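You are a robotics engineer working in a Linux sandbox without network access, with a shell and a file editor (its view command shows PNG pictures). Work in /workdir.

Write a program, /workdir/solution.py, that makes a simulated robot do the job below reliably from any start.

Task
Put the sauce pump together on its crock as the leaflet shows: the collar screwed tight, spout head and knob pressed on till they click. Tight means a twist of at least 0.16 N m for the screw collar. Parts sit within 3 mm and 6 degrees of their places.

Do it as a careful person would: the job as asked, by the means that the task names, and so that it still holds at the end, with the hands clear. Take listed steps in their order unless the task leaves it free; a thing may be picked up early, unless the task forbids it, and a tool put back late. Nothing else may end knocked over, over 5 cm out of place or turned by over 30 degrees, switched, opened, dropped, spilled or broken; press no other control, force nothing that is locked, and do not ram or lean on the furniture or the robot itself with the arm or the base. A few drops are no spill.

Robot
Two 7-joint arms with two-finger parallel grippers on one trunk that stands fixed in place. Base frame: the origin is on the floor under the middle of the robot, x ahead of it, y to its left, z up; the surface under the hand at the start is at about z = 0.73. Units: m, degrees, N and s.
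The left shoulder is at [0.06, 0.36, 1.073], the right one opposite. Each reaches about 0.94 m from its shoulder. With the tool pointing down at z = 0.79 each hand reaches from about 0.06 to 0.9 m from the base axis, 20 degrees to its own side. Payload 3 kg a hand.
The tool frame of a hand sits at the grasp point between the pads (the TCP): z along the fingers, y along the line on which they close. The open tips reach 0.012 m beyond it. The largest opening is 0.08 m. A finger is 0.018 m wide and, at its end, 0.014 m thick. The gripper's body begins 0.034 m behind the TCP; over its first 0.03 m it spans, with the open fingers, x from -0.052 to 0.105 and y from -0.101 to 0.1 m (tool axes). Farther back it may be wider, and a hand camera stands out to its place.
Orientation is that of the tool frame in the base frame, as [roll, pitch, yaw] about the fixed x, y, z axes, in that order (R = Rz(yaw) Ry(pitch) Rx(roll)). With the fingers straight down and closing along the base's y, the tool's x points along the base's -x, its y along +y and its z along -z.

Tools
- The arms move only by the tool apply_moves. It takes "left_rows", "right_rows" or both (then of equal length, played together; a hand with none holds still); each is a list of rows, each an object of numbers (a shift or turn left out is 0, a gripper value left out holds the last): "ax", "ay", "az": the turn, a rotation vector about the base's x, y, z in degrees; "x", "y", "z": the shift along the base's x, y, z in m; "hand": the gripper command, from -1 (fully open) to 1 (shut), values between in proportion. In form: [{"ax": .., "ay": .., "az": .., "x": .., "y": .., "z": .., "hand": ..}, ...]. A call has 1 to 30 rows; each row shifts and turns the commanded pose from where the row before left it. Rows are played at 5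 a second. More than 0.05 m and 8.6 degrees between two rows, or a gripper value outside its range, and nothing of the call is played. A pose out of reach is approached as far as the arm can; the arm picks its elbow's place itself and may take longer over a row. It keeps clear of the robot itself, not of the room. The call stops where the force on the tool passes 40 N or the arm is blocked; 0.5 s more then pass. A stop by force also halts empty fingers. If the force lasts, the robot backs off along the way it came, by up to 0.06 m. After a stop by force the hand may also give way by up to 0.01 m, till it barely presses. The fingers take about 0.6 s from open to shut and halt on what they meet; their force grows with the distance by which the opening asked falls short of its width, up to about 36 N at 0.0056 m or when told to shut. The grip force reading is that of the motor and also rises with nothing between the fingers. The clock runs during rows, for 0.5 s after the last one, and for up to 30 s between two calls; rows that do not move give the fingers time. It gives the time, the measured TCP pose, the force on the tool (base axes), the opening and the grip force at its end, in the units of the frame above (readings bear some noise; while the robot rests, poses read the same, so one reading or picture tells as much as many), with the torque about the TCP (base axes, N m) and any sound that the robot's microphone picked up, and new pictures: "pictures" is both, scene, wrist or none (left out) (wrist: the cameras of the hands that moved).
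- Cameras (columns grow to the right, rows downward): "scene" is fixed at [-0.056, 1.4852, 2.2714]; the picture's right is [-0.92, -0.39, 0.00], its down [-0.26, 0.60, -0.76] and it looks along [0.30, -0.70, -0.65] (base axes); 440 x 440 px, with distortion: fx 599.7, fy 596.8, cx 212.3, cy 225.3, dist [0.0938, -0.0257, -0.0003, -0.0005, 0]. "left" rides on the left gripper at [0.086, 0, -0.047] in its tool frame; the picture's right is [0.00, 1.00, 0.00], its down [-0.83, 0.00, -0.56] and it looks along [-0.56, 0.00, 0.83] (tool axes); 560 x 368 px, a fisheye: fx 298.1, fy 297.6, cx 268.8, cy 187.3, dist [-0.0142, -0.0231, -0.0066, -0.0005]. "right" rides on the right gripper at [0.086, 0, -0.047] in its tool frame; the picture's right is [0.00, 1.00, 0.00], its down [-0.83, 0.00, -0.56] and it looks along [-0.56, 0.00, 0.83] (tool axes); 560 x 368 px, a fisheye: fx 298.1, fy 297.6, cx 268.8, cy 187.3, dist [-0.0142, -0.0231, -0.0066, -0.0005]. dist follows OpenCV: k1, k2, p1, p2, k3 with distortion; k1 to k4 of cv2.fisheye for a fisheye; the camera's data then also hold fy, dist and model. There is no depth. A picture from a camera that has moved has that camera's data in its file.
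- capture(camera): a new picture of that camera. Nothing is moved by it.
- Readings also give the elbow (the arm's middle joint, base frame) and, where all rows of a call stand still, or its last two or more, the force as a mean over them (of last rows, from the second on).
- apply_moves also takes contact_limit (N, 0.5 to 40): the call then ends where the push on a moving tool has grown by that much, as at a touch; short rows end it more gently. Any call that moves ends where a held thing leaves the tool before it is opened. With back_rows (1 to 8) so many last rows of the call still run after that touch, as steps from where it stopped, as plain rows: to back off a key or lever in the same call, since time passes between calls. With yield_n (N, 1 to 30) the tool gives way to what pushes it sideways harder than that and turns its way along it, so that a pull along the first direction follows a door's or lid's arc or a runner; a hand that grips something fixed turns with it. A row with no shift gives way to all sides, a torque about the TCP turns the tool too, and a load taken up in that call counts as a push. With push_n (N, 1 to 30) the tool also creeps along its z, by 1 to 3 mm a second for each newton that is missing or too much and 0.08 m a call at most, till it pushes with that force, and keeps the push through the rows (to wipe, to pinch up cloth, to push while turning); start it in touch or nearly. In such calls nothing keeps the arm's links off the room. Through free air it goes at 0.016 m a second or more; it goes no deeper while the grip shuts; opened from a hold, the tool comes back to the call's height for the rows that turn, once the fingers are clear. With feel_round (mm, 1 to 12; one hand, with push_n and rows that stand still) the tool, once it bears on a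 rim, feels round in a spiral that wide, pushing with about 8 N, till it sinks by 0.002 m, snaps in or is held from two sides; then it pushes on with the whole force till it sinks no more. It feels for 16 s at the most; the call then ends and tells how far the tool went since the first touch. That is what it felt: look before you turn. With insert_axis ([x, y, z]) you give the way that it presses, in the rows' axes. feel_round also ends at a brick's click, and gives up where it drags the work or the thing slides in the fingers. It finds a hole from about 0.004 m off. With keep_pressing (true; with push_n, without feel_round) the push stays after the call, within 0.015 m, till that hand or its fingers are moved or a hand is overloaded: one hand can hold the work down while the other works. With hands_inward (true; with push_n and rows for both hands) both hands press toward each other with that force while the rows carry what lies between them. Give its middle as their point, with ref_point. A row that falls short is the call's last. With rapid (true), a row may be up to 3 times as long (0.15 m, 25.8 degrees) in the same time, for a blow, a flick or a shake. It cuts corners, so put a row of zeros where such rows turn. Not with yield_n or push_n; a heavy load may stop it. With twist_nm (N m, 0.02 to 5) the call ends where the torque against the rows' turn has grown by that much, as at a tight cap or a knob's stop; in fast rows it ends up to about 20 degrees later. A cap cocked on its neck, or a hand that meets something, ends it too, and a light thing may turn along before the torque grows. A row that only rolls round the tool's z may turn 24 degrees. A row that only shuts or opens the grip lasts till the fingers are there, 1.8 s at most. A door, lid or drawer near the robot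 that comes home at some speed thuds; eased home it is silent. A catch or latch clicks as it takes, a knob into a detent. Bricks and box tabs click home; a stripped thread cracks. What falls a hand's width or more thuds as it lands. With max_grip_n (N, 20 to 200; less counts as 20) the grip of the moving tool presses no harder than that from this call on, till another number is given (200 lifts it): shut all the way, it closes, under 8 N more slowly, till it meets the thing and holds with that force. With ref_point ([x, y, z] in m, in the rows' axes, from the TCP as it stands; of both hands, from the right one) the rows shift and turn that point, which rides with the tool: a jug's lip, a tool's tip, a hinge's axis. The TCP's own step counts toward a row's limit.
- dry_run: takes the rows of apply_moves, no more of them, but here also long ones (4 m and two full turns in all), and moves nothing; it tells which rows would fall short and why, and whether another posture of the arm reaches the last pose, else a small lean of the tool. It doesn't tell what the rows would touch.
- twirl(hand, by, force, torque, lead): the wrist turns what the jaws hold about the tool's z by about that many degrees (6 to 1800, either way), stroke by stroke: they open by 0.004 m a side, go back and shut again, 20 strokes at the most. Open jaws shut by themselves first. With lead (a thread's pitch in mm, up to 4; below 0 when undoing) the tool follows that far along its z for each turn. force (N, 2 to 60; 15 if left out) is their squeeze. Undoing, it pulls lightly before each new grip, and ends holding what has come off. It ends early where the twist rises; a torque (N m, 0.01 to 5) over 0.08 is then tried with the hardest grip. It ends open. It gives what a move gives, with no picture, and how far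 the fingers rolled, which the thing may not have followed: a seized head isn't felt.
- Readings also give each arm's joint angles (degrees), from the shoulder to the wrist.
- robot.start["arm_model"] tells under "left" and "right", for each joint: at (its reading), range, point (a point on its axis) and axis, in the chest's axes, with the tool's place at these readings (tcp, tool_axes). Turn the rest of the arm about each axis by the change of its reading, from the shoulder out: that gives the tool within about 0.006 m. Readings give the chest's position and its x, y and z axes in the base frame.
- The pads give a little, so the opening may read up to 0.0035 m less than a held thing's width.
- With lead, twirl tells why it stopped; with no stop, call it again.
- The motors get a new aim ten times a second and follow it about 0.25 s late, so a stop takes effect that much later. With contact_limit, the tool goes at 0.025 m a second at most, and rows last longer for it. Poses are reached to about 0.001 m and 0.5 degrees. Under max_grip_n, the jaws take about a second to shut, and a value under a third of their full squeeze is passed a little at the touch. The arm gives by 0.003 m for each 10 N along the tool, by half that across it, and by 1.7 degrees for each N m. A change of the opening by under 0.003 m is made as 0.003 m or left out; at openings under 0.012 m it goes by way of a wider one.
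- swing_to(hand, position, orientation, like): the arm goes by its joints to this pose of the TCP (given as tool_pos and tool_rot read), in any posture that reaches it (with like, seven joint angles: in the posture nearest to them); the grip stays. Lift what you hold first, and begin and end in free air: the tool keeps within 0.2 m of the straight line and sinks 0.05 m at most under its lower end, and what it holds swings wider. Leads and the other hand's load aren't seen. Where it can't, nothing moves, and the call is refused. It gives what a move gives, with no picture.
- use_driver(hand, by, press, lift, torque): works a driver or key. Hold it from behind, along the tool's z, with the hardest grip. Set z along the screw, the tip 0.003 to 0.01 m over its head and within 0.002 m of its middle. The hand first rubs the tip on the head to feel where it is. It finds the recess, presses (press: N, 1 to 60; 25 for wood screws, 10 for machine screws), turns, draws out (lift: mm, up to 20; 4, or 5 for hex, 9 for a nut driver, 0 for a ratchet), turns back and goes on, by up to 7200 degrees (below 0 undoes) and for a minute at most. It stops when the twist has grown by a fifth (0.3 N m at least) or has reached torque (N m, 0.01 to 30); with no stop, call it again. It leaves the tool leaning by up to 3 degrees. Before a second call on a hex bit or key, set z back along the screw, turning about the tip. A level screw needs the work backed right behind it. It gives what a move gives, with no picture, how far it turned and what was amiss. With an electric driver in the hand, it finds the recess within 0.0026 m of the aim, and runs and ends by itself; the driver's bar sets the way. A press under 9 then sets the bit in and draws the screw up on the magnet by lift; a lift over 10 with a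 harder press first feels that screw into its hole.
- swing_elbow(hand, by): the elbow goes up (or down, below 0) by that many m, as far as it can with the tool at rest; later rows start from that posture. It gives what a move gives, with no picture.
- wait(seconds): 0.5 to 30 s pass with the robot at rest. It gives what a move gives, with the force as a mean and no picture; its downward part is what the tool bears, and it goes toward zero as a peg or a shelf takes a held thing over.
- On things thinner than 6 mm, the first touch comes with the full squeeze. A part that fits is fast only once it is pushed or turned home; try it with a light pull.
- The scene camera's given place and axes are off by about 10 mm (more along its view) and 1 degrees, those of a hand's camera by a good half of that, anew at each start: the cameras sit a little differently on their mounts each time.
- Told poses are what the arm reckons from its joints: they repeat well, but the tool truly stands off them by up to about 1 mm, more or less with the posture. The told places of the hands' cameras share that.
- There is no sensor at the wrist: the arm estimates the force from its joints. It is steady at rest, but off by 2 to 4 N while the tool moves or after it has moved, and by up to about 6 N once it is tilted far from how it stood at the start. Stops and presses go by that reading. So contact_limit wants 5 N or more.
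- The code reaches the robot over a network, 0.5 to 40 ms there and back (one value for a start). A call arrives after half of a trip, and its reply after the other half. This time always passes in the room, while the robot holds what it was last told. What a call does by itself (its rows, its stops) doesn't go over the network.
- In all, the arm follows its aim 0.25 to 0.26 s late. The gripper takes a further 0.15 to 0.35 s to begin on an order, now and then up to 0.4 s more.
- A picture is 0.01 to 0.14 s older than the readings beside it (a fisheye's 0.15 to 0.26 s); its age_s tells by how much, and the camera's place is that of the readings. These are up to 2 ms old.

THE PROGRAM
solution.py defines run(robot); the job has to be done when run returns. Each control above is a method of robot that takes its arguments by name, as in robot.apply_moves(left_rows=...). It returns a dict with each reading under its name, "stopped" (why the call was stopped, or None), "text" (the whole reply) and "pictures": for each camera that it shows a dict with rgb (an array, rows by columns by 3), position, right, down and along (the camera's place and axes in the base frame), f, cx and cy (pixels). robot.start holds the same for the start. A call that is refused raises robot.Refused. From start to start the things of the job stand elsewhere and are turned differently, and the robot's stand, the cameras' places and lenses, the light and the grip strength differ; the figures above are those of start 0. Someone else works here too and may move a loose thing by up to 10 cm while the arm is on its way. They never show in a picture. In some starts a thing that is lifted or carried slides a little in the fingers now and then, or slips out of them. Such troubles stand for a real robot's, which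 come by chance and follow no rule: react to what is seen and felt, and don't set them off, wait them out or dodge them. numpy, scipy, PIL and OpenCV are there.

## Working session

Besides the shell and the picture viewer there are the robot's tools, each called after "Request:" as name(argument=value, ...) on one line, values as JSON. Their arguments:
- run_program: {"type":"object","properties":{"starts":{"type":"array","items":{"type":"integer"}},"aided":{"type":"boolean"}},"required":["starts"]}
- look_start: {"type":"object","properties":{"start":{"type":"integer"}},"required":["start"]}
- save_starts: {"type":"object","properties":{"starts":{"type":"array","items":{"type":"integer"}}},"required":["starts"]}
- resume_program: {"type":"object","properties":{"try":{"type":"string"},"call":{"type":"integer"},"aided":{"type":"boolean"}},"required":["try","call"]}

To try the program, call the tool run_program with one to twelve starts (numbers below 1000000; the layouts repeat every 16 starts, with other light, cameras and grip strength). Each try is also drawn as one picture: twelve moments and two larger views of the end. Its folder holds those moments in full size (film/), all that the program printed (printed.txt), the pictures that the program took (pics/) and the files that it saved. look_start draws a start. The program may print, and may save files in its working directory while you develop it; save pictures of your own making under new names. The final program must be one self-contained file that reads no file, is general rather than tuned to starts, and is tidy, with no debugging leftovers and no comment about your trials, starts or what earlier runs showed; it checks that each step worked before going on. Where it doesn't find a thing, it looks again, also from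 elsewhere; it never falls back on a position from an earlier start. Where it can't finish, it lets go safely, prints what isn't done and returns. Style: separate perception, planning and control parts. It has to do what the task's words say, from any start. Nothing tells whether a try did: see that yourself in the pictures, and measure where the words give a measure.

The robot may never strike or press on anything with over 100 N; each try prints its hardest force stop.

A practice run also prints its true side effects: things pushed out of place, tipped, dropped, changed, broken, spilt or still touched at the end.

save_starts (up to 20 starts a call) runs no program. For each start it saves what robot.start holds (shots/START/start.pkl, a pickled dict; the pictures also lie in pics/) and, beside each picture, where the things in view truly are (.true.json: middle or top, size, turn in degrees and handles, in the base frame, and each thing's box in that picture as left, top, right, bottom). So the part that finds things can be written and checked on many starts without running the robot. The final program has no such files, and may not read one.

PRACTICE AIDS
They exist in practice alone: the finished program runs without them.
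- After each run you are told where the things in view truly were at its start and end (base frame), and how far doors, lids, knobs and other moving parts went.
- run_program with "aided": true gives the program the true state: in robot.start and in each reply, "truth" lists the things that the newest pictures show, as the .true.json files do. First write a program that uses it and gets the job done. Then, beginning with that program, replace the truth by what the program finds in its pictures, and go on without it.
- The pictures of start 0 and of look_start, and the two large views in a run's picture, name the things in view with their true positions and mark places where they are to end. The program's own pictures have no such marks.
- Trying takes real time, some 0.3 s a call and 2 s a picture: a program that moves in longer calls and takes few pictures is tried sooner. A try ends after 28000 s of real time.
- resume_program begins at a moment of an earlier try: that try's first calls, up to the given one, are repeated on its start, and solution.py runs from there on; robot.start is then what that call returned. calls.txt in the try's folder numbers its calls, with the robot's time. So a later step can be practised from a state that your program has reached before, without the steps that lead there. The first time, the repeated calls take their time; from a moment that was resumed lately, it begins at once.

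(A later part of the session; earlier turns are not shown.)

View /workdir/view/sheet0.png

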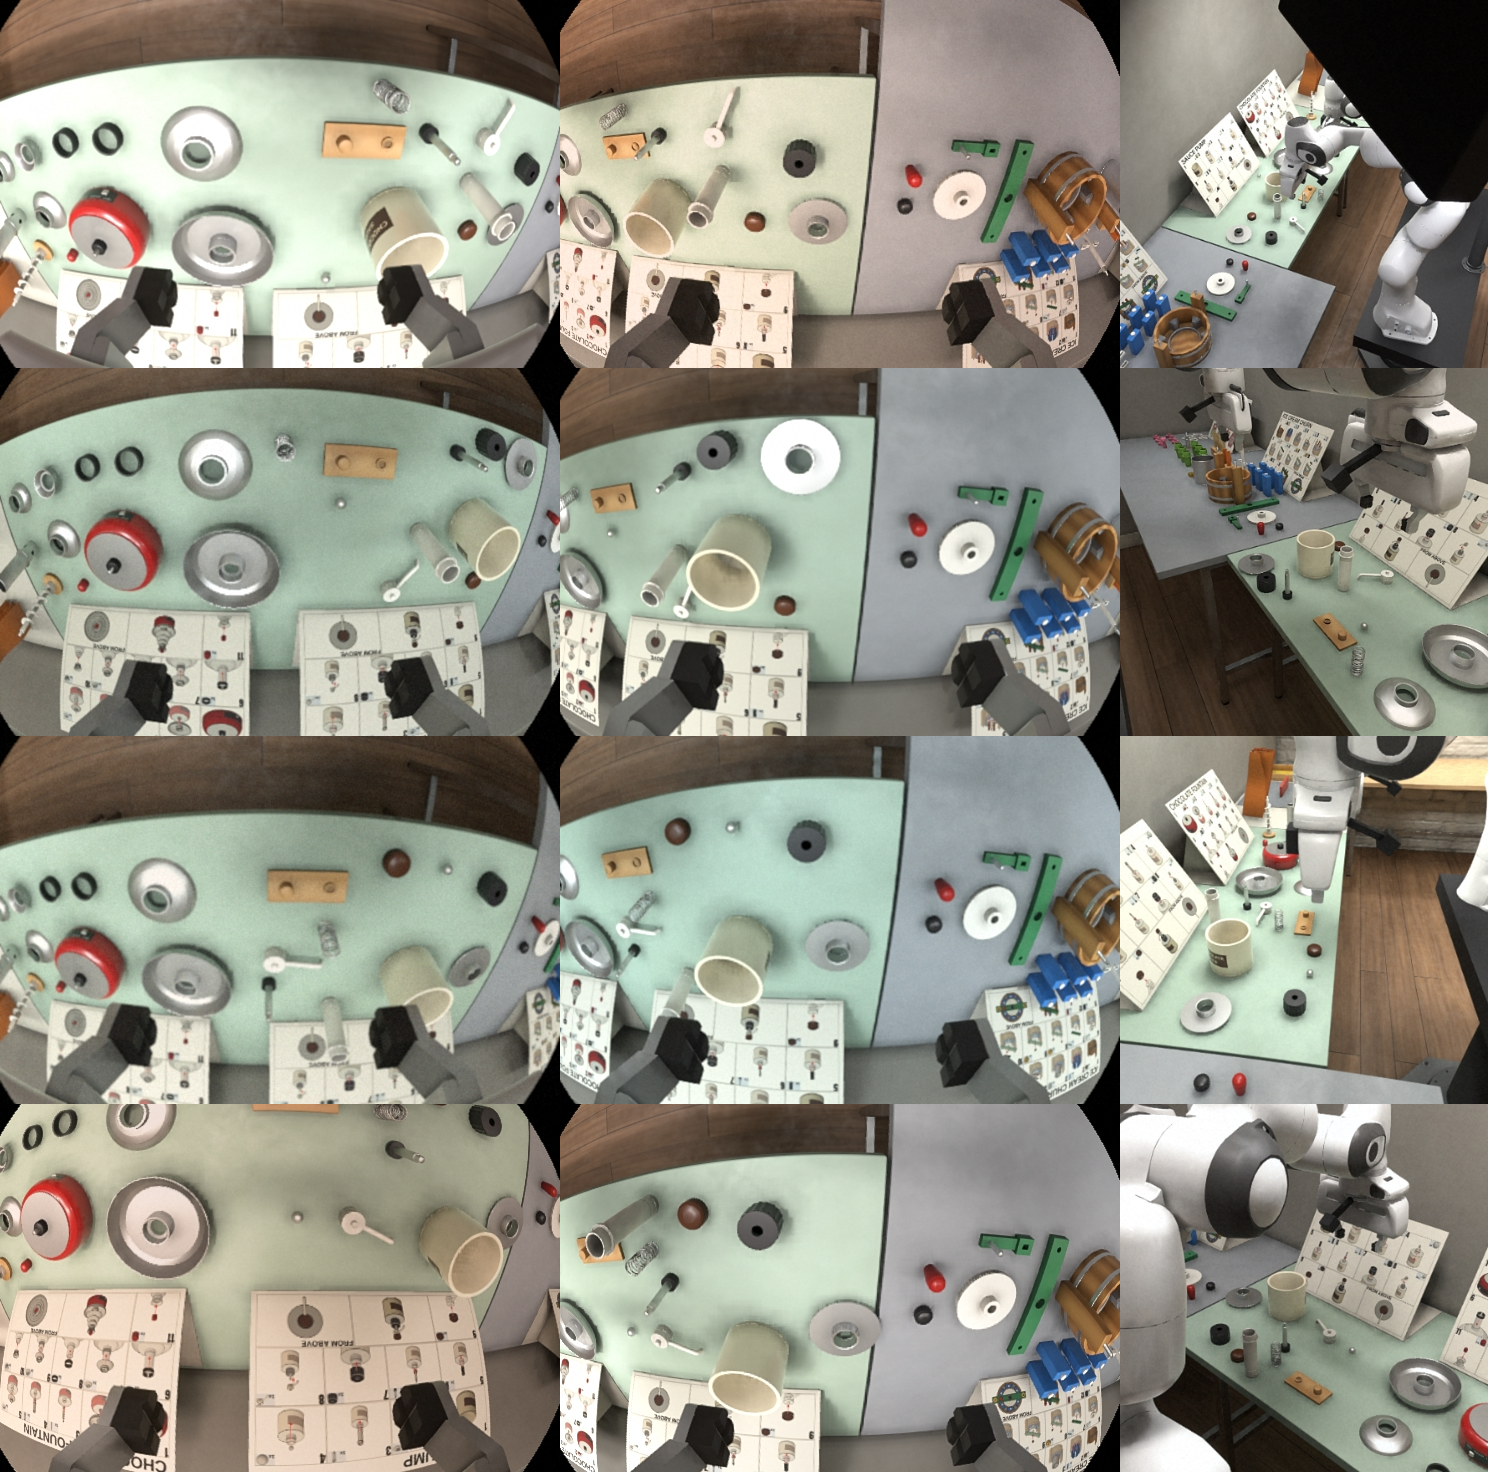

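View /workdir/view/sheet1.png

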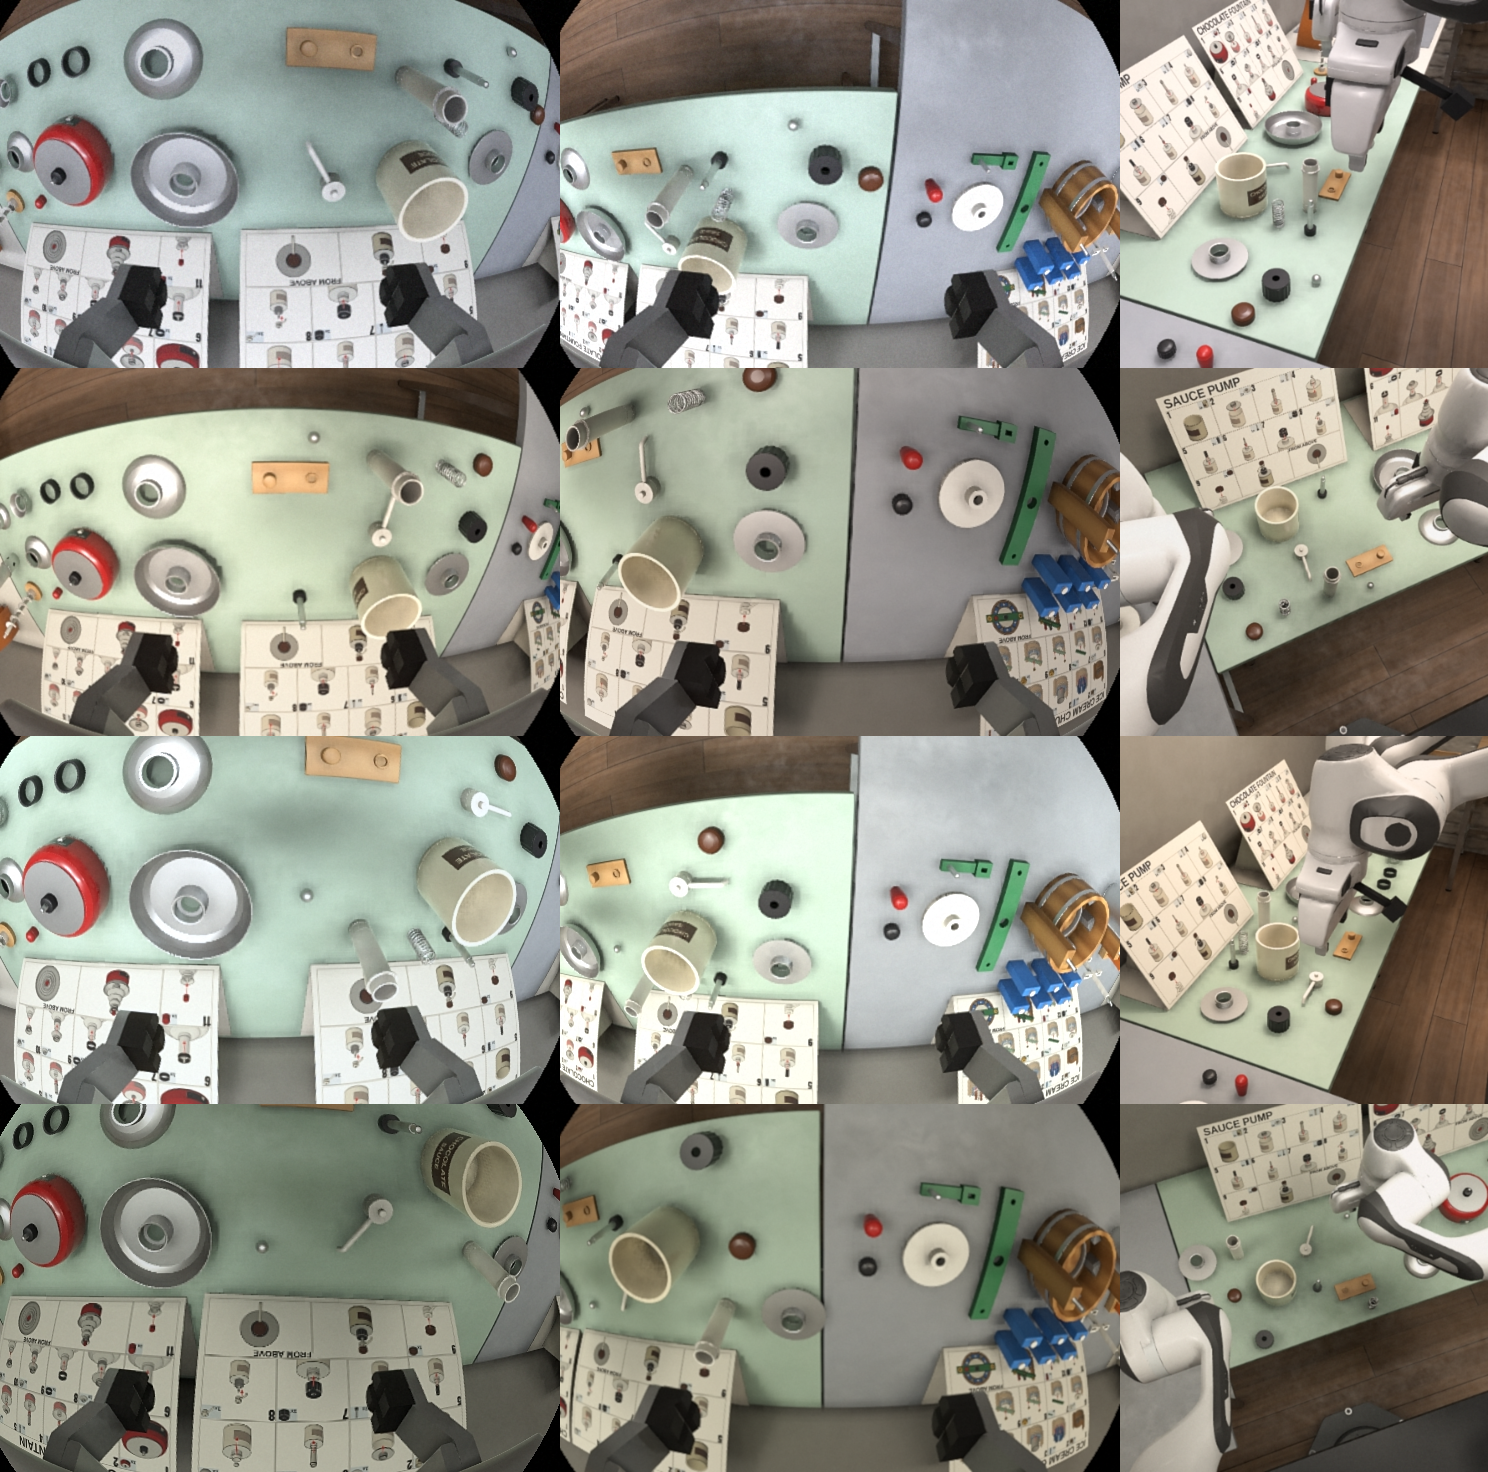

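View /workdir/view/sheet2.png

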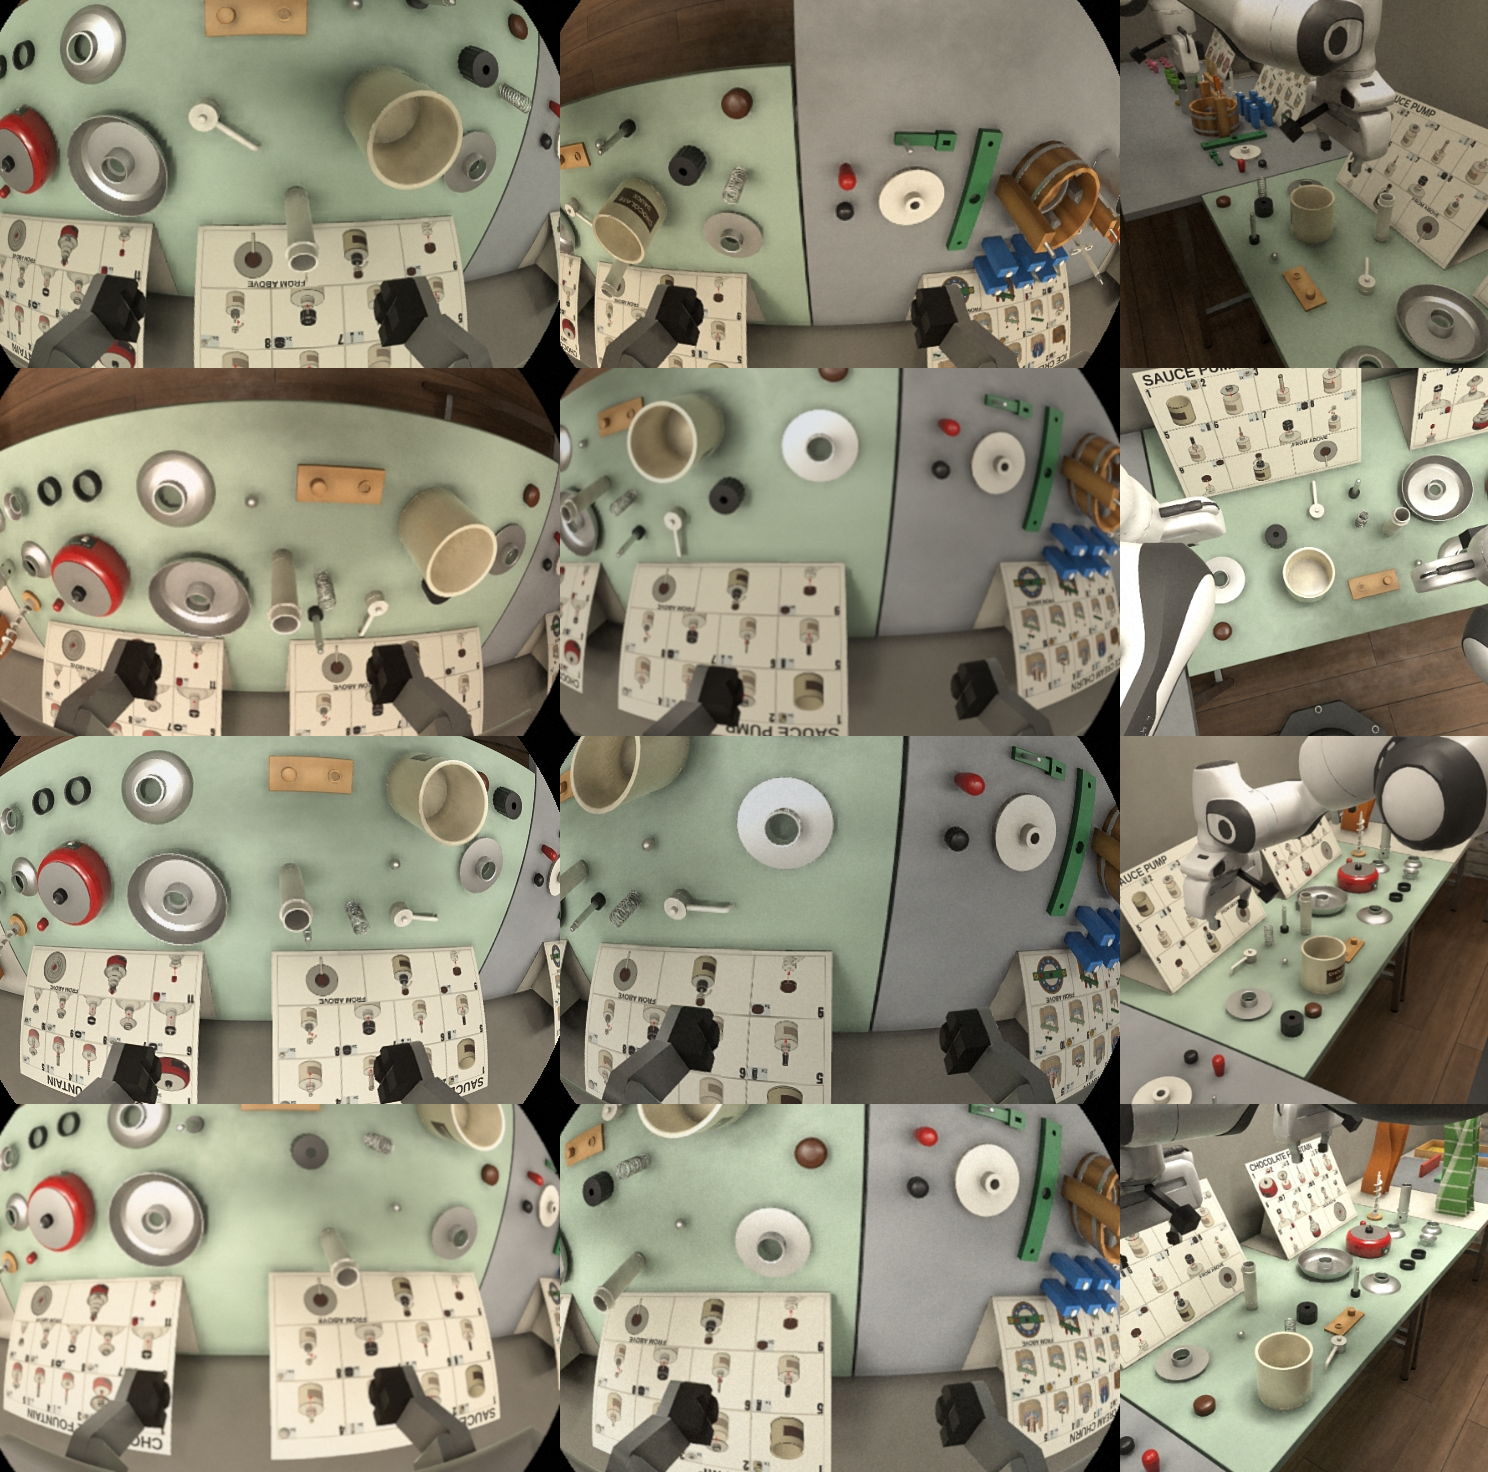

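View /workdir/view/sheet3.png

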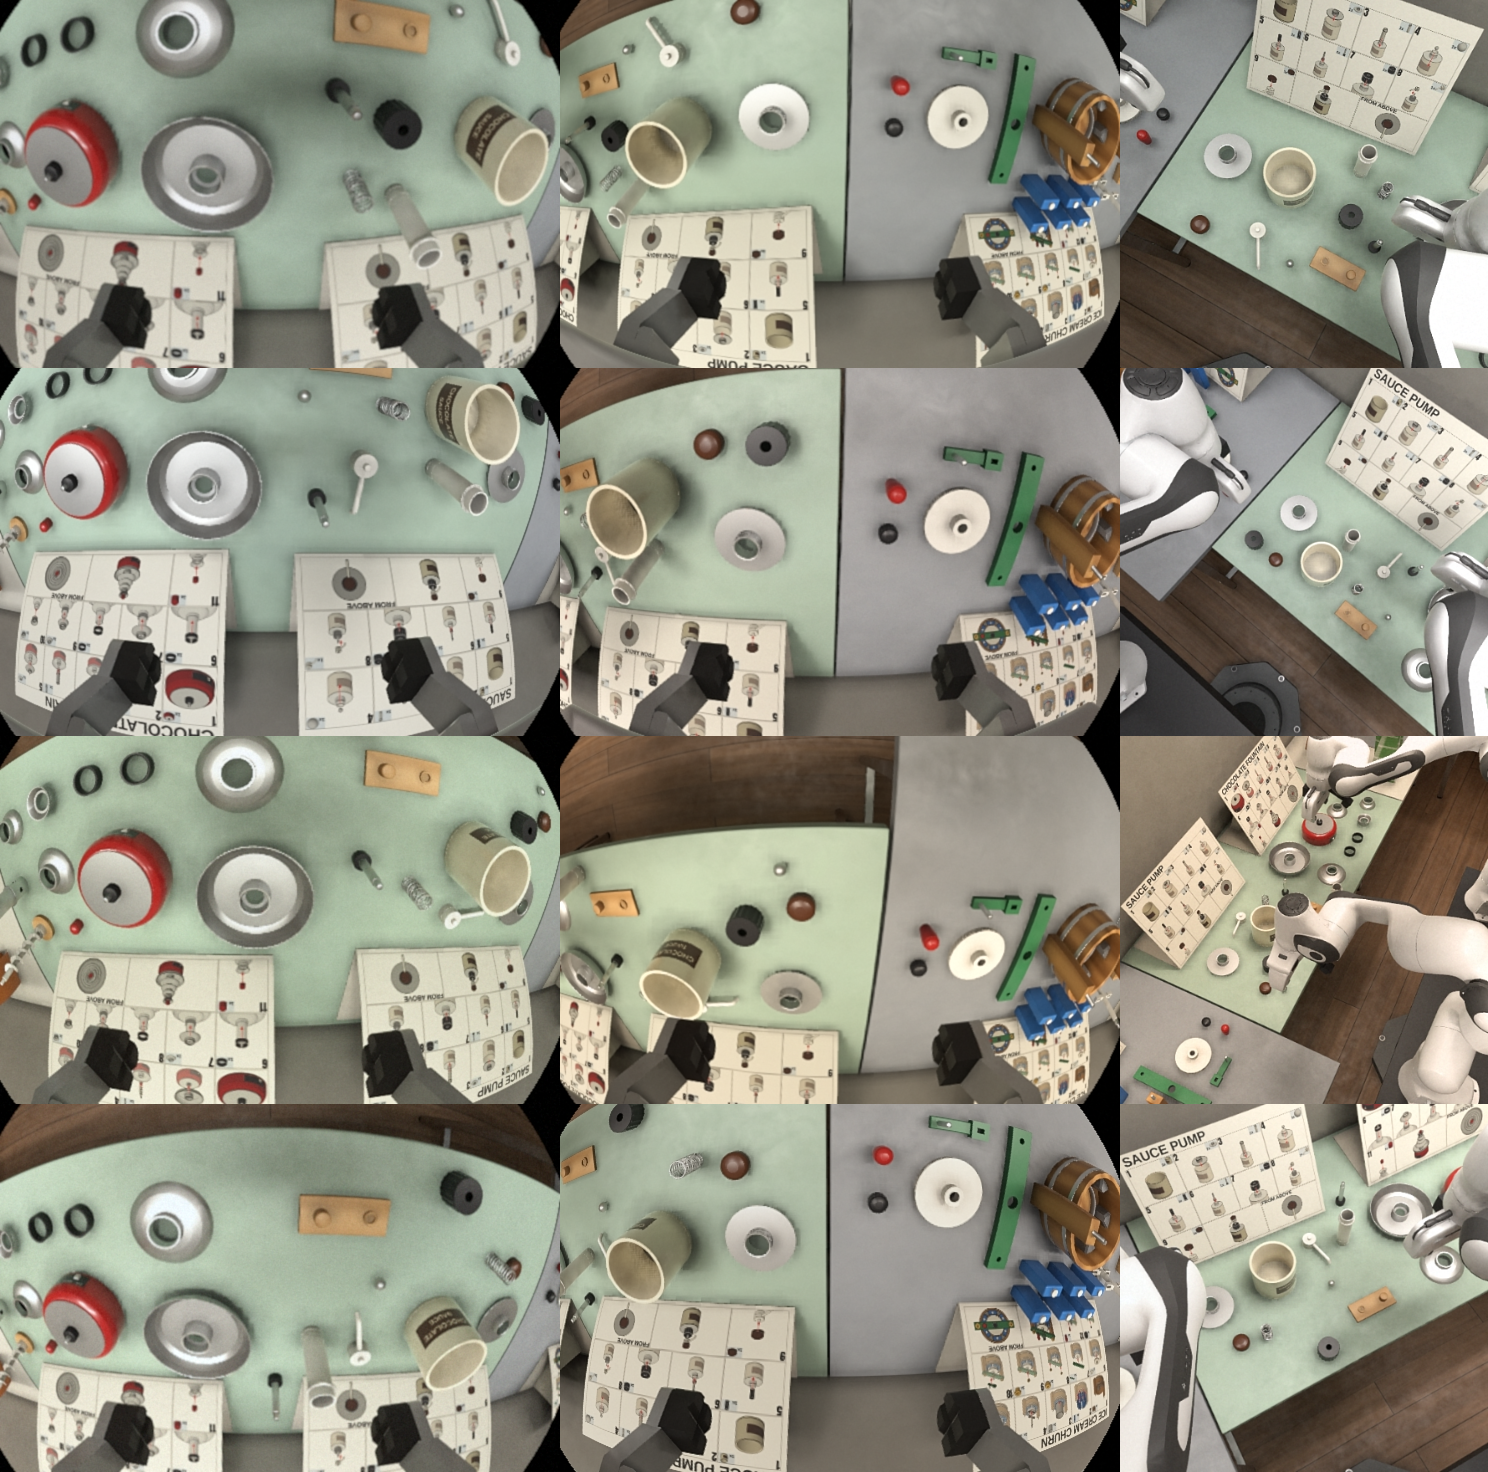

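```bash
cd /workdir; cat > dev/base.py <<'E'
import numpy as np, cv2, pickle, time
from scipy.spatial.transform import Rotation as Rot
def Rz(d): return Rot.from_euler('z',d,degrees=True).as_matrix()
def Ry(d): return Rot.from_euler('y',d,degrees=True).as_matrix()
def Rx(d): return Rot.from_euler('x',d,degrees=True).as_matrix()
DOWN=np.diag([-1.,1.,-1.])
CAMP=np.array([0.086,0,-0.047])
class Bot:
    def __init__(s,robot):
        s.r=robot; s.last=robot.start; s.n=0; s.truth=robot.start.get('truth')
    def pos(s,h): return np.array(s.last[h+'_tool_pos'])
    def rot(s,h): return Rot.from_euler('xyz',s.last[h+'_tool_rot'],degrees=True).as_matrix()
    def upd(s,r):
        s.last={**s.last,**r}
        if r.get('truth'): s.truth=r['truth']
        return r
    def rows(s,h,rows,**k):
        return s.upd(s.r.apply_moves(**{h+'_rows':rows},**k))
    def move(s,h,p=None,R=None,step=0.04,astep=8,hand=None,hold=0,**k):
        p0=s.pos(h);R0=s.rot(h)
        d=np.zeros(3) if p is None else np.array(p)-p0
        w=np.zeros(3) if R is None else Rot.from_matrix(R@R0.T).as_rotvec(degrees=True)
        n=max(1,int(np.ceil(max(np.linalg.norm(d)/step,np.linalg.norm(w)/astep))))
        row=dict(x=d[0]/n,y=d[1]/n,z=d[2]/n,ax=w[0]/n,ay=w[1]/n,az=w[2]/n)
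        row={a:float(b) for a,b in row.items()}
        if hand is not None: row['hand']=hand
        rows=[dict(row) for _ in range(n)]+[{'x':0.0} for _ in range(hold)]
        for i in range(0,len(rows),30):
            r=s.rows(h,rows[i:i+30],**k)
            if r['stopped']: print('STOP',r['stopped']); break
        return r
    def grip(s,h,w,**k):
        return s.rows(h,[{'hand':float(1-2*w/0.08)}],**k)
    def snap(s,h,name=None):
        r=s.r.capture(camera=h)
        if r.get('truth'): s.truth=r['truth']
        p=r['pictures'][h]
        if name:
            pickle.dump(dict(pic=p,pos=s.pos(h) if h!='scene' else None,rot=s.rot(h) if h!='scene' else None,truth=r.get('truth'),width=s.last.get(h+'_grip_width')),open(name+'.pkl','wb'))
            cv2.imwrite(name+'.png',p['rgb'][...,::-1])
        return p
    def show(s,h,tag=''):
        l=s.last
        print(tag,l['time_s'],'pos',l[h+'_tool_pos'],'rot',l[h+'_tool_rot'],'F',l[h+'_force'],'T',l[h+'_ft_torque'],'w',l[h+'_grip_width'],l[h+'_grip_force'],'stop',l.get('stopped'))
    def cam_to(s,h,c,R,**k):
        return s.move(h,np.array(c)-R@CAMP,R,**k)
E
cat > dev/e1.py <<'E'
def run(robot):
    import os
    print(os.getcwd(), os.listdir('.'), os.path.exists('/workdir/dev'))
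    print([a for a in dir(robot) if not a.startswith('_')])
    b=Bot(robot)
    print(robot.start.get('truth'))
    r=b.move('left',[0.45,0.40,1.1]); print(r['text']); print(r.keys())
    R=Ry(-22)@DOWN
    b.cam_to('right',[0.68,-0.03,1.05],R,hold=2); b.show('right'); b.snap('right','leaf_all')
    print(b.truth)
    k=0
    for z,x in ((1.02,0.80),(0.95,0.76)):
        for y in (0.09,0.01,-0.07,-0.15):
            b.cam_to('right',[x,y,z],R,hold=2); b.show('right'); b.snap('right',f'leaf{k}'); k+=1
    print(b.last['text'])
E
cat dev/base.py dev/e1.py > solution.py; for s in 4 7 8 10 11; do grep -o '{"name": "leaflet"[^}]*}' shots/$s/pics/*.true.json | head -1; done
```

```text
shots/4/pics/000_left.true.json:{"name": "leaflet", "centre": [0.976, 0.004, 0.863], "size": [0.42, 0.193, 0.265], "yaw": -89.0, "tilt": 0, "foot_top_z": [0.73, 0.995], "box": [67, 260, 256, 413]}
shots/7/pics/000_left.true.json:{"name": "leaflet", "centre": [0.942, -0.022, 0.863], "size": [0.42, 0.193, 0.265], "yaw": -93.0, "tilt": 0, "foot_top_z": [0.73, 0.995], "box": [-13, 218, 201, 404]}
shots/8/pics/000_left.true.json:{"name": "leaflet", "centre": [0.935, -0.069, 0.863], "size": [0.42, 0.193, 0.265], "yaw": -88.0, "tilt": 0, "foot_top_z": [0.73, 0.995], "box": [4, 247, 218, 424]}
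shots/10/pics/000_left.true.json:{"name": "leaflet", "centre": [0.939, -0.027, 0.863], "size": [0.42, 0.193, 0.265], "yaw": -90.0, "tilt": 0, "foot_top_z": [0.73, 0.995], "box": [-5, 203, 273, 416]}
shots/11/pics/000_left.true.json:{"name": "leaflet", "centre": [0.934, 0.004, 0.863], "size": [0.42, 0.193, 0.265], "yaw": -90.0, "tilt": 0, "foot_top_z": [0.73, 0.995], "box": [7, 187, 272, 393]}
```

```bash
cd /workdir; cat > dev/e1.py <<'E'
def run(robot):
    import os
    print(os.getcwd(), os.listdir('.'), os.path.exists('/workdir/dev'))
    print([a for a in dir(robot) if not a.startswith('_')])
    b=Bot(robot)
    print(robot.start.get('truth'))
    r=b.move('left',[0.45,0.40,1.1]); print(r['text']); print(r.keys())
    R=Ry(-25)@DOWN
    b.cam_to('right',[0.68,-0.05,1.05],R,hold=2); b.show('right'); b.snap('right','leaf_all')
    print(b.truth)
    k=0
    for z,x in ((1.02,0.82),(0.94,0.78)):
        for y in (-0.08,-0.19):
            b.cam_to('right',[x,y,z],R,hold=2); b.show('right'); b.snap('right',f'leaf{k}'); k+=1
    b.move('right',[0.7,-0.2,1.1],DOWN)
    b.move('right',[0.45,-0.40,1.1],DOWN)
    b.cam_to('left',[0.68,0.1,1.05],R,hold=2)
    for z,x in ((1.02,0.82),(0.94,0.78)):
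        for y in (0.01,0.1):
            b.cam_to('left',[x,y,z],R,hold=2); b.show('left'); b.snap('left',f'leaf{k}'); k+=1
    print(b.last['text'])
E
cat dev/base.py dev/e1.py > solution.py
```

```text
(no output)
```

Request:
run_program(starts=[0], aided=true)

```text
start 0: the program ran to its end; ended at 25 s after 22 calls; force stops 0; side effects: none; picture: runs/002_start0/film.png
truly, at the start (base frame, m): sauce crock middle [0.723, -0.07, 0.782], turned -4.0 degrees; crock lid middle [0.763, 0.222, 0.744], turned 38.0 degrees; pump barrel middle [0.66, 0.057, 0.794], turned -87.0 degrees; valve ball middle [0.863, -0.159, 0.739], turned 121.0 degrees; pump spring middle [0.53, -0.123, 0.76], turned 54.0 degrees; pump plunger middle [0.582, -0.047, 0.774], turned 165.0 degrees; screw collar middle [0.624, 0.195, 0.747], turned -126.0 degrees; spout head middle [0.555, 0.079, 0.747], turned -118.0 degrees; push knob middle [0.764, 0.104, 0.74], turned -103.0 degrees; large tier middle [0.61, -0.347, 0.743], turned -90.0 degrees; small parts board middle [0.6, -0.137, 0.742], turned -90.0 degrees; tier spacer middle [0.59, -0.477, 0.738], turned -90.0 degrees; fountain basin middle [0.78, -0.332, 0.745], turned -90.0 degrees; crank grip middle [0.65, 0.375, 0.752], turned -90.0 degrees; tier spacer middle [0.59, -0.557, 0.738], turned -90.0 degrees; fountain base middle [0.74, -0.517, 0.772], turned -90.0 degrees
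truly, at the end (base frame, m): sauce crock middle [0.723, -0.07, 0.782], turned -4.0 degrees; crock lid middle [0.763, 0.222, 0.744], turned 38.0 degrees; pump barrel middle [0.66, 0.057, 0.794], turned -87.0 degrees; valve ball middle [0.863, -0.159, 0.739], turned 121.0 degrees; pump spring middle [0.53, -0.123, 0.76], turned 54.0 degrees; pump plunger middle [0.582, -0.047, 0.774], turned 165.0 degrees; screw collar middle [0.624, 0.195, 0.747], turned -126.0 degrees; spout head middle [0.555, 0.079, 0.747], turned -118.0 degrees; push knob middle [0.764, 0.104, 0.74], turned -103.0 degrees; leaflet middle [0.999, -0.043, 0.863], turned -91.0 degrees; crank nut middle [0.72, 0.375, 0.741], turned -90.0 degrees; tier spacer middle [0.59, -0.477, 0.738], turned -90.0 degrees; large tier middle [0.61, -0.347, 0.743], turned -90.0 degrees; crank grip middle [0.65, 0.375, 0.752], turned -90.0 degrees; small parts board middle [0.6, -0.137, 0.742], turned -90.0 degrees; tier spacer middle [0.59, -0.557, 0.738], turned -90.0 degrees
.375, 0.752], 'size': [0.025, 0.025, 0.045], 'yaw': -90.0, 'tilt': 0, 'foot_top_z': [0.73, 0.775]}, {'name': 'churn crank', 'centre': [0.6, 0.485, 0.753], 'size': [0.088, 0.026, 0.046], 'yaw': -90.0, 'tilt': 0, 'foot_top_z': [0.73, 0.776]}, {'name': 'fountain basin', 'centre': [0.78, -0.332, 0.745], 'size': [0.161, 0.161, 0.03], 'yaw': -90.0, 'tilt': 0, 'foot_top_z': [0.73, 0.76]}, {'name': 'can lid', 'centre': [0.7, 0.48, 0.743], 'size': [0.106, 0.106, 0.027], 'yaw': -90.0, 'tilt': 0, 'foot_top_z': [0.73, 0.757]}, {'name': 'crank nut', 'centre': [0.72, 0.375, 0.741], 'size': [0.028, 0.028, 0.023], 'yaw': -90.0, 'tilt': 0, 'foot_top_z': [0.73, 0.753]}]
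 5.8 pos [0.8868, -0.074, 1.0202] rot [-180.0, 25.2, -179.9] F [-0.6, 0.4, -0.4] T [0.14, -0.12, 0.03] w 0.0799 0.1 stop None
 7.7 pos [0.9175, -0.1897, 1.0136] rot [-179.6, 24.8, -179.8] F [-0.2, 0.7, -1.6] T [0.02, -0.1, -0.03] w 0.0799 0.1 stop None
 9.5 pos [0.8785, -0.0801, 0.9344] rot [179.7, 24.8, 179.7] F [0.2, 0.4, -1.2] T [0.11, -0.16, -0.07] w 0.0799 0.1 stop None
 11.1 pos [0.8774, -0.1899, 0.9335] rot [-180.0, 25.4, -180.0] F [-0.2, 0.6, -2.1] T [0.09, -0.15, -0.03] w 0.0799 0.2 stop None
 21.0 pos [0.8729, 0.0394, 1.0231] rot [180.0, 25.1, -179.9] F [0.8, -0.8, 2.5] T [0.12, 0.2, -0.04] w 0.0799 0.0 stop None
 22.0 pos [0.8771, 0.0479, 1.0221] rot [180.0, 25.2, -179.9] F [-0.5, -1.4, 2.5] T [0.27, 0.06, 0.04] w 0.0799 0.2 stop None
 23.2 pos [0.8748, 0.0319, 0.9826] rot [180.0, 25.1, -179.9] F [-0.9, -0.6, 1.9] T [0.19, 0.05, 0.12] w 0.0799 0.2 stop None
 24.9 pos [0.8774, 0.1007, 0.9337] rot [-179.8, 24.8, 179.8] F [-0.9, 0.1, 2.5] T [0.11, -0.09, 0.03] w 0.0799 0.1 stop None
time_s: 24.9
left_tool_pos: [0.8774, 0.1007, 0.9337]
left_tool_rot: [-179.8, 24.8, 179.8]
left_force: [-0.9, 0.1, 2.5]
left_mean force: [-0.89, -0.16, 2.4]
left_ft_torque: [0.11, -0.09, 0.03]
left_grip_width: 0.0799
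left_grip_force: 0.1
left_joint angles: [19.4, 57.6, -1.5, 57.0, -9.3, 42.1, 24.2]
left_elbow: [0.3538, 0.259, 1.1731]
right_tool_pos: [0.4512, -0.3989, 1.1]
right_tool_rot: [-179.8, -0.2, -179.9]
right_force: [0.2, 0.3, -0.1]
right_mean force: [0.13, 0.4, 0.14]
right_ft_torque: [0.02, 0.1, 0.03]
right_grip_width: 0.0799
right_grip_force: 0.2
right_joint angles: [-1.7, -28.5, -3.5, 142.8, -2.1, 65.9, -4.0]
right_elbow: [-0.0191, -0.363, 1.3901]
left joints allow a turn about the tool's z of: [250.0, -110.0]
chest position: [-0.0001, -0.0, 1.0729]
chest axes: [[1.0, 0.0, 0.0], [0.0, 1.0, 0.0], [0.0, 0.0, 1.0]]
```

```bash
cd /workdir; ls -R runs/002_start0 | head -60; cut -c1-600 runs/002_start0/printed.txt | head -30; cat runs/002_start0/calls.txt | cut -c1-200; python3 -c "
import cv2,numpy as np
d='runs/002_start0/'
im=[cv2.imread(d+n+'.png')[::-1,::-1] for n in ['leaf_all']]
cv2.imwrite('view/a.png',cv2.resize(im[0],None,fx=2.5,fy=2.5,interpolation=cv2.INTER_CUBIC))
im=[cv2.resize(cv2.imread(d+f'leaf{k}.png')[::-1,::-1],None,fx=1.6,fy=1.6,interpolation=cv2.INTER_CUBIC) for k in range(8)]
cv2.imwrite('view/b.png',np.vstack([np.hstack([im[5],im[1]]),np.hstack([im[7],im[3]])]))
cv2.imwrite('view/c.png',np.vstack([np.hstack([im[4],im[0]]),np.hstack([im[6],im[2]])]))
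"
```

```text
runs/002_start0:
calls.txt
film
film.png
leaf0.pkl
leaf0.png
leaf1.pkl
leaf1.png
leaf2.pkl
leaf2.png
leaf3.pkl
leaf3.png
leaf4.pkl
leaf4.png
leaf5.pkl
leaf5.png
leaf6.pkl
leaf6.png
leaf7.pkl
leaf7.png
leaf_all.pkl
leaf_all.png
pics
printed.txt
solution.py

runs/002_start0/film:
00_0s.png
01_0s.png
02_6s.png
03_6s.png
04_11s.png
05_11s.png
06_16s.png
07_16s.png
08_22s.png
09_22s.png
10_25s.png
11_25s.png

runs/002_start0/pics:
000_left.json
000_left.png
000_right.json
000_right.png
000_scene.json
000_scene.png
003_right.json
003_right.png
006_right.json
006_right.png
008_right.json
008_right.png
010_right.json
010_right.png
013_right.json
013_right.png
019_left.json
019_left.png
022_left.json
/workdir/runs/002_start0 ['.link', 'solution.py', 'printed.txt', 'pics'] True
['Refused', 'start']
[{'name': 'sauce crock', 'centre': [0.723, -0.07, 0.782], 'size': [0.106, 0.106, 0.105], 'yaw': -4.0, 'tilt': 0, 'foot_top_z': [0.73, 0.835]}, {'name': 'crock lid', 'centre': [0.763, 0.222, 0.744], 'size': [0.108, 0.108, 0.028], 'yaw': 38.0, 'tilt': 0, 'foot_top_z': [0.73, 0.758]}, {'name': 'pump barrel', 'centre': [0.66, 0.057, 0.794], 'size': [0.039, 0.039, 0.127], 'yaw': -87.0, 'tilt': 0, 'foot_top_z': [0.73, 0.857]}, {'name': 'valve ball', 'centre': [0.863, -0.159, 0.739], 'size': [0.018, 0.018, 0.018], 'yaw': 121.0, 'tilt': 0, 'foot_top_z': [0.73, 0.748]}, {'name': 'pump spring', 'centre'
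time_s: 1.6
left_tool_pos: [0.4499, 0.3997, 1.0997]
left_tool_rot: [-179.8, 0.1, 179.9]
left_force: [0.1, -3.6, 2.7]
left_ft_torque: [0.42, -0.15, 0.04]
left_grip_width: 0.0799
left_grip_force: 0.0
left_joint angles: [0.1, -29.0, -5.4, 143.1, -2.7, 65.7, -3.6]
left_elbow: [-0.021, 0.3681, 1.3891]
right_tool_pos: [0.5357, -0.2563, 1.0115]
right_tool_rot: [-180.0, 0.0, -179.9]
right_force: [0.2, -0.1, -0.2]
right_ft_torque: [0.04, 0.11, -0.06]
right_grip_width: 0.0799
right_grip_force: 0.0
right_joint angles: [6.8, -6.1, 5.5, 135.1, 0.8, 51.0, 11.7]
right_elbow: [0.1069, -0.347, 1.3961]
left joints allow a turn about the tool's z of: [260.0, -180.0]
chest position: [-0.0, -0.0001, 1.0729]
chest axes: [[1.0, 0.0001, -0.0001], [-0.0001, 1.0, 0.0001], [0.0001, -0.0001, 1.0]]
dict_keys(['stopped', 'text', 'time_s', 'left_tool_pos', 'left_tool_rot', 'left_force', 'left_ft_torque', 'left_grip_width', 'left_grip_force', 'left_joint angles', 'left_elbow', 'right_tool_pos', 'right_tool_rot', 'right_force', 'right_ft_torque', 'right_grip_width', 'right_grip_force', 'right_joint angles', 'right_elbow', "left joints allow a turn about the tool's z of", 'chest position', 'chest axes', 'truth', 'pictures'])
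 4.1 pos [0.7775, -0.0495, 1.0434] rot [179.8, 24.9, 179.9] F [-0.9, 1.0, -1.2] T [0.05, -0.23, -0.03] w 0.0799 0.1 stop None
[{'name': 'sauce crock', 'centre': [0.723, -0.07, 0.782], 'size': [0.106, 0.106, 0.105], 'yaw': -4.0, 'tilt': 0, 'foot_top_z': [0.73, 0.835]}, {'name': 'crock lid', 'centre': [0.763, 0.222, 0.744], 'size': [0.108, 0.108, 0.028], 'yaw': 38.0, 'tilt': 0, 'foot_top_z': [0.73, 0.758]}, {'name': 'pump barrel', 'centre': [0.66, 0.057, 0.794], 'size': [0.039, 0.039, 0.127], 'yaw': -87.0, 'tilt': 0, 'foot_top_z': [0.73, 0.857]}, {'name': 'valve ball', 'centre': [0.863, -0.159, 0.739], 'size': [0.018, 0.018, 0.018], 'yaw': 121.0, 'tilt': 0, 'foot_top_z': [0.73, 0.748]}, {'name': 'pump spring', 'centre'
 5.8 pos [0.8868, -0.074, 1.0202] rot [-180.0, 25.2, -179.9] F [-0.6, 0.4, -0.4] T [0.14, -0.12, 0.03] w 0.0799 0.1 stop None
 7.7 pos [0.9175, -0.1897, 1.0136] rot [-179.6, 24.8, -179.8] F [-0.2, 0.7, -1.6] T [0.02, -0.1, -0.03] w 0.0799 0.1 stop None
 9.5 pos [0.8785, -0.0801, 0.9344] rot [179.7, 24.8, 179.7] F [0.2, 0.4, -1.2] T [0.11, -0.16, -0.07] w 0.0799 0.1 stop None
 11.1 pos [0.8774, -0.1899, 0.9335] rot [-180.0, 25.4, -180.0] F [-0.2, 0.6, -2.1] T [0.09, -0.15, -0.03] w 0.0799 0.2 stop None
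1 1.6 s apply_moves
2 4.1 s apply_moves
3 4.1 s capture
4 5.8 s apply_moves
5 5.8 s capture
6 7.7 s apply_moves
7 7.7 s capture
8 9.5 s apply_moves
9 9.5 s capture
10 11.1 s apply_moves
11 11.1 s capture
12 13.1 s apply_moves
13 16.1 s apply_moves
14 19.5 s apply_moves
15 21.0 s apply_moves
16 21.1 s capture
17 22.0 s apply_moves
18 22.0 s capture
19 23.2 s apply_moves
20 23.2 s capture
21 24.9 s apply_moves
22 24.9 s capture
```

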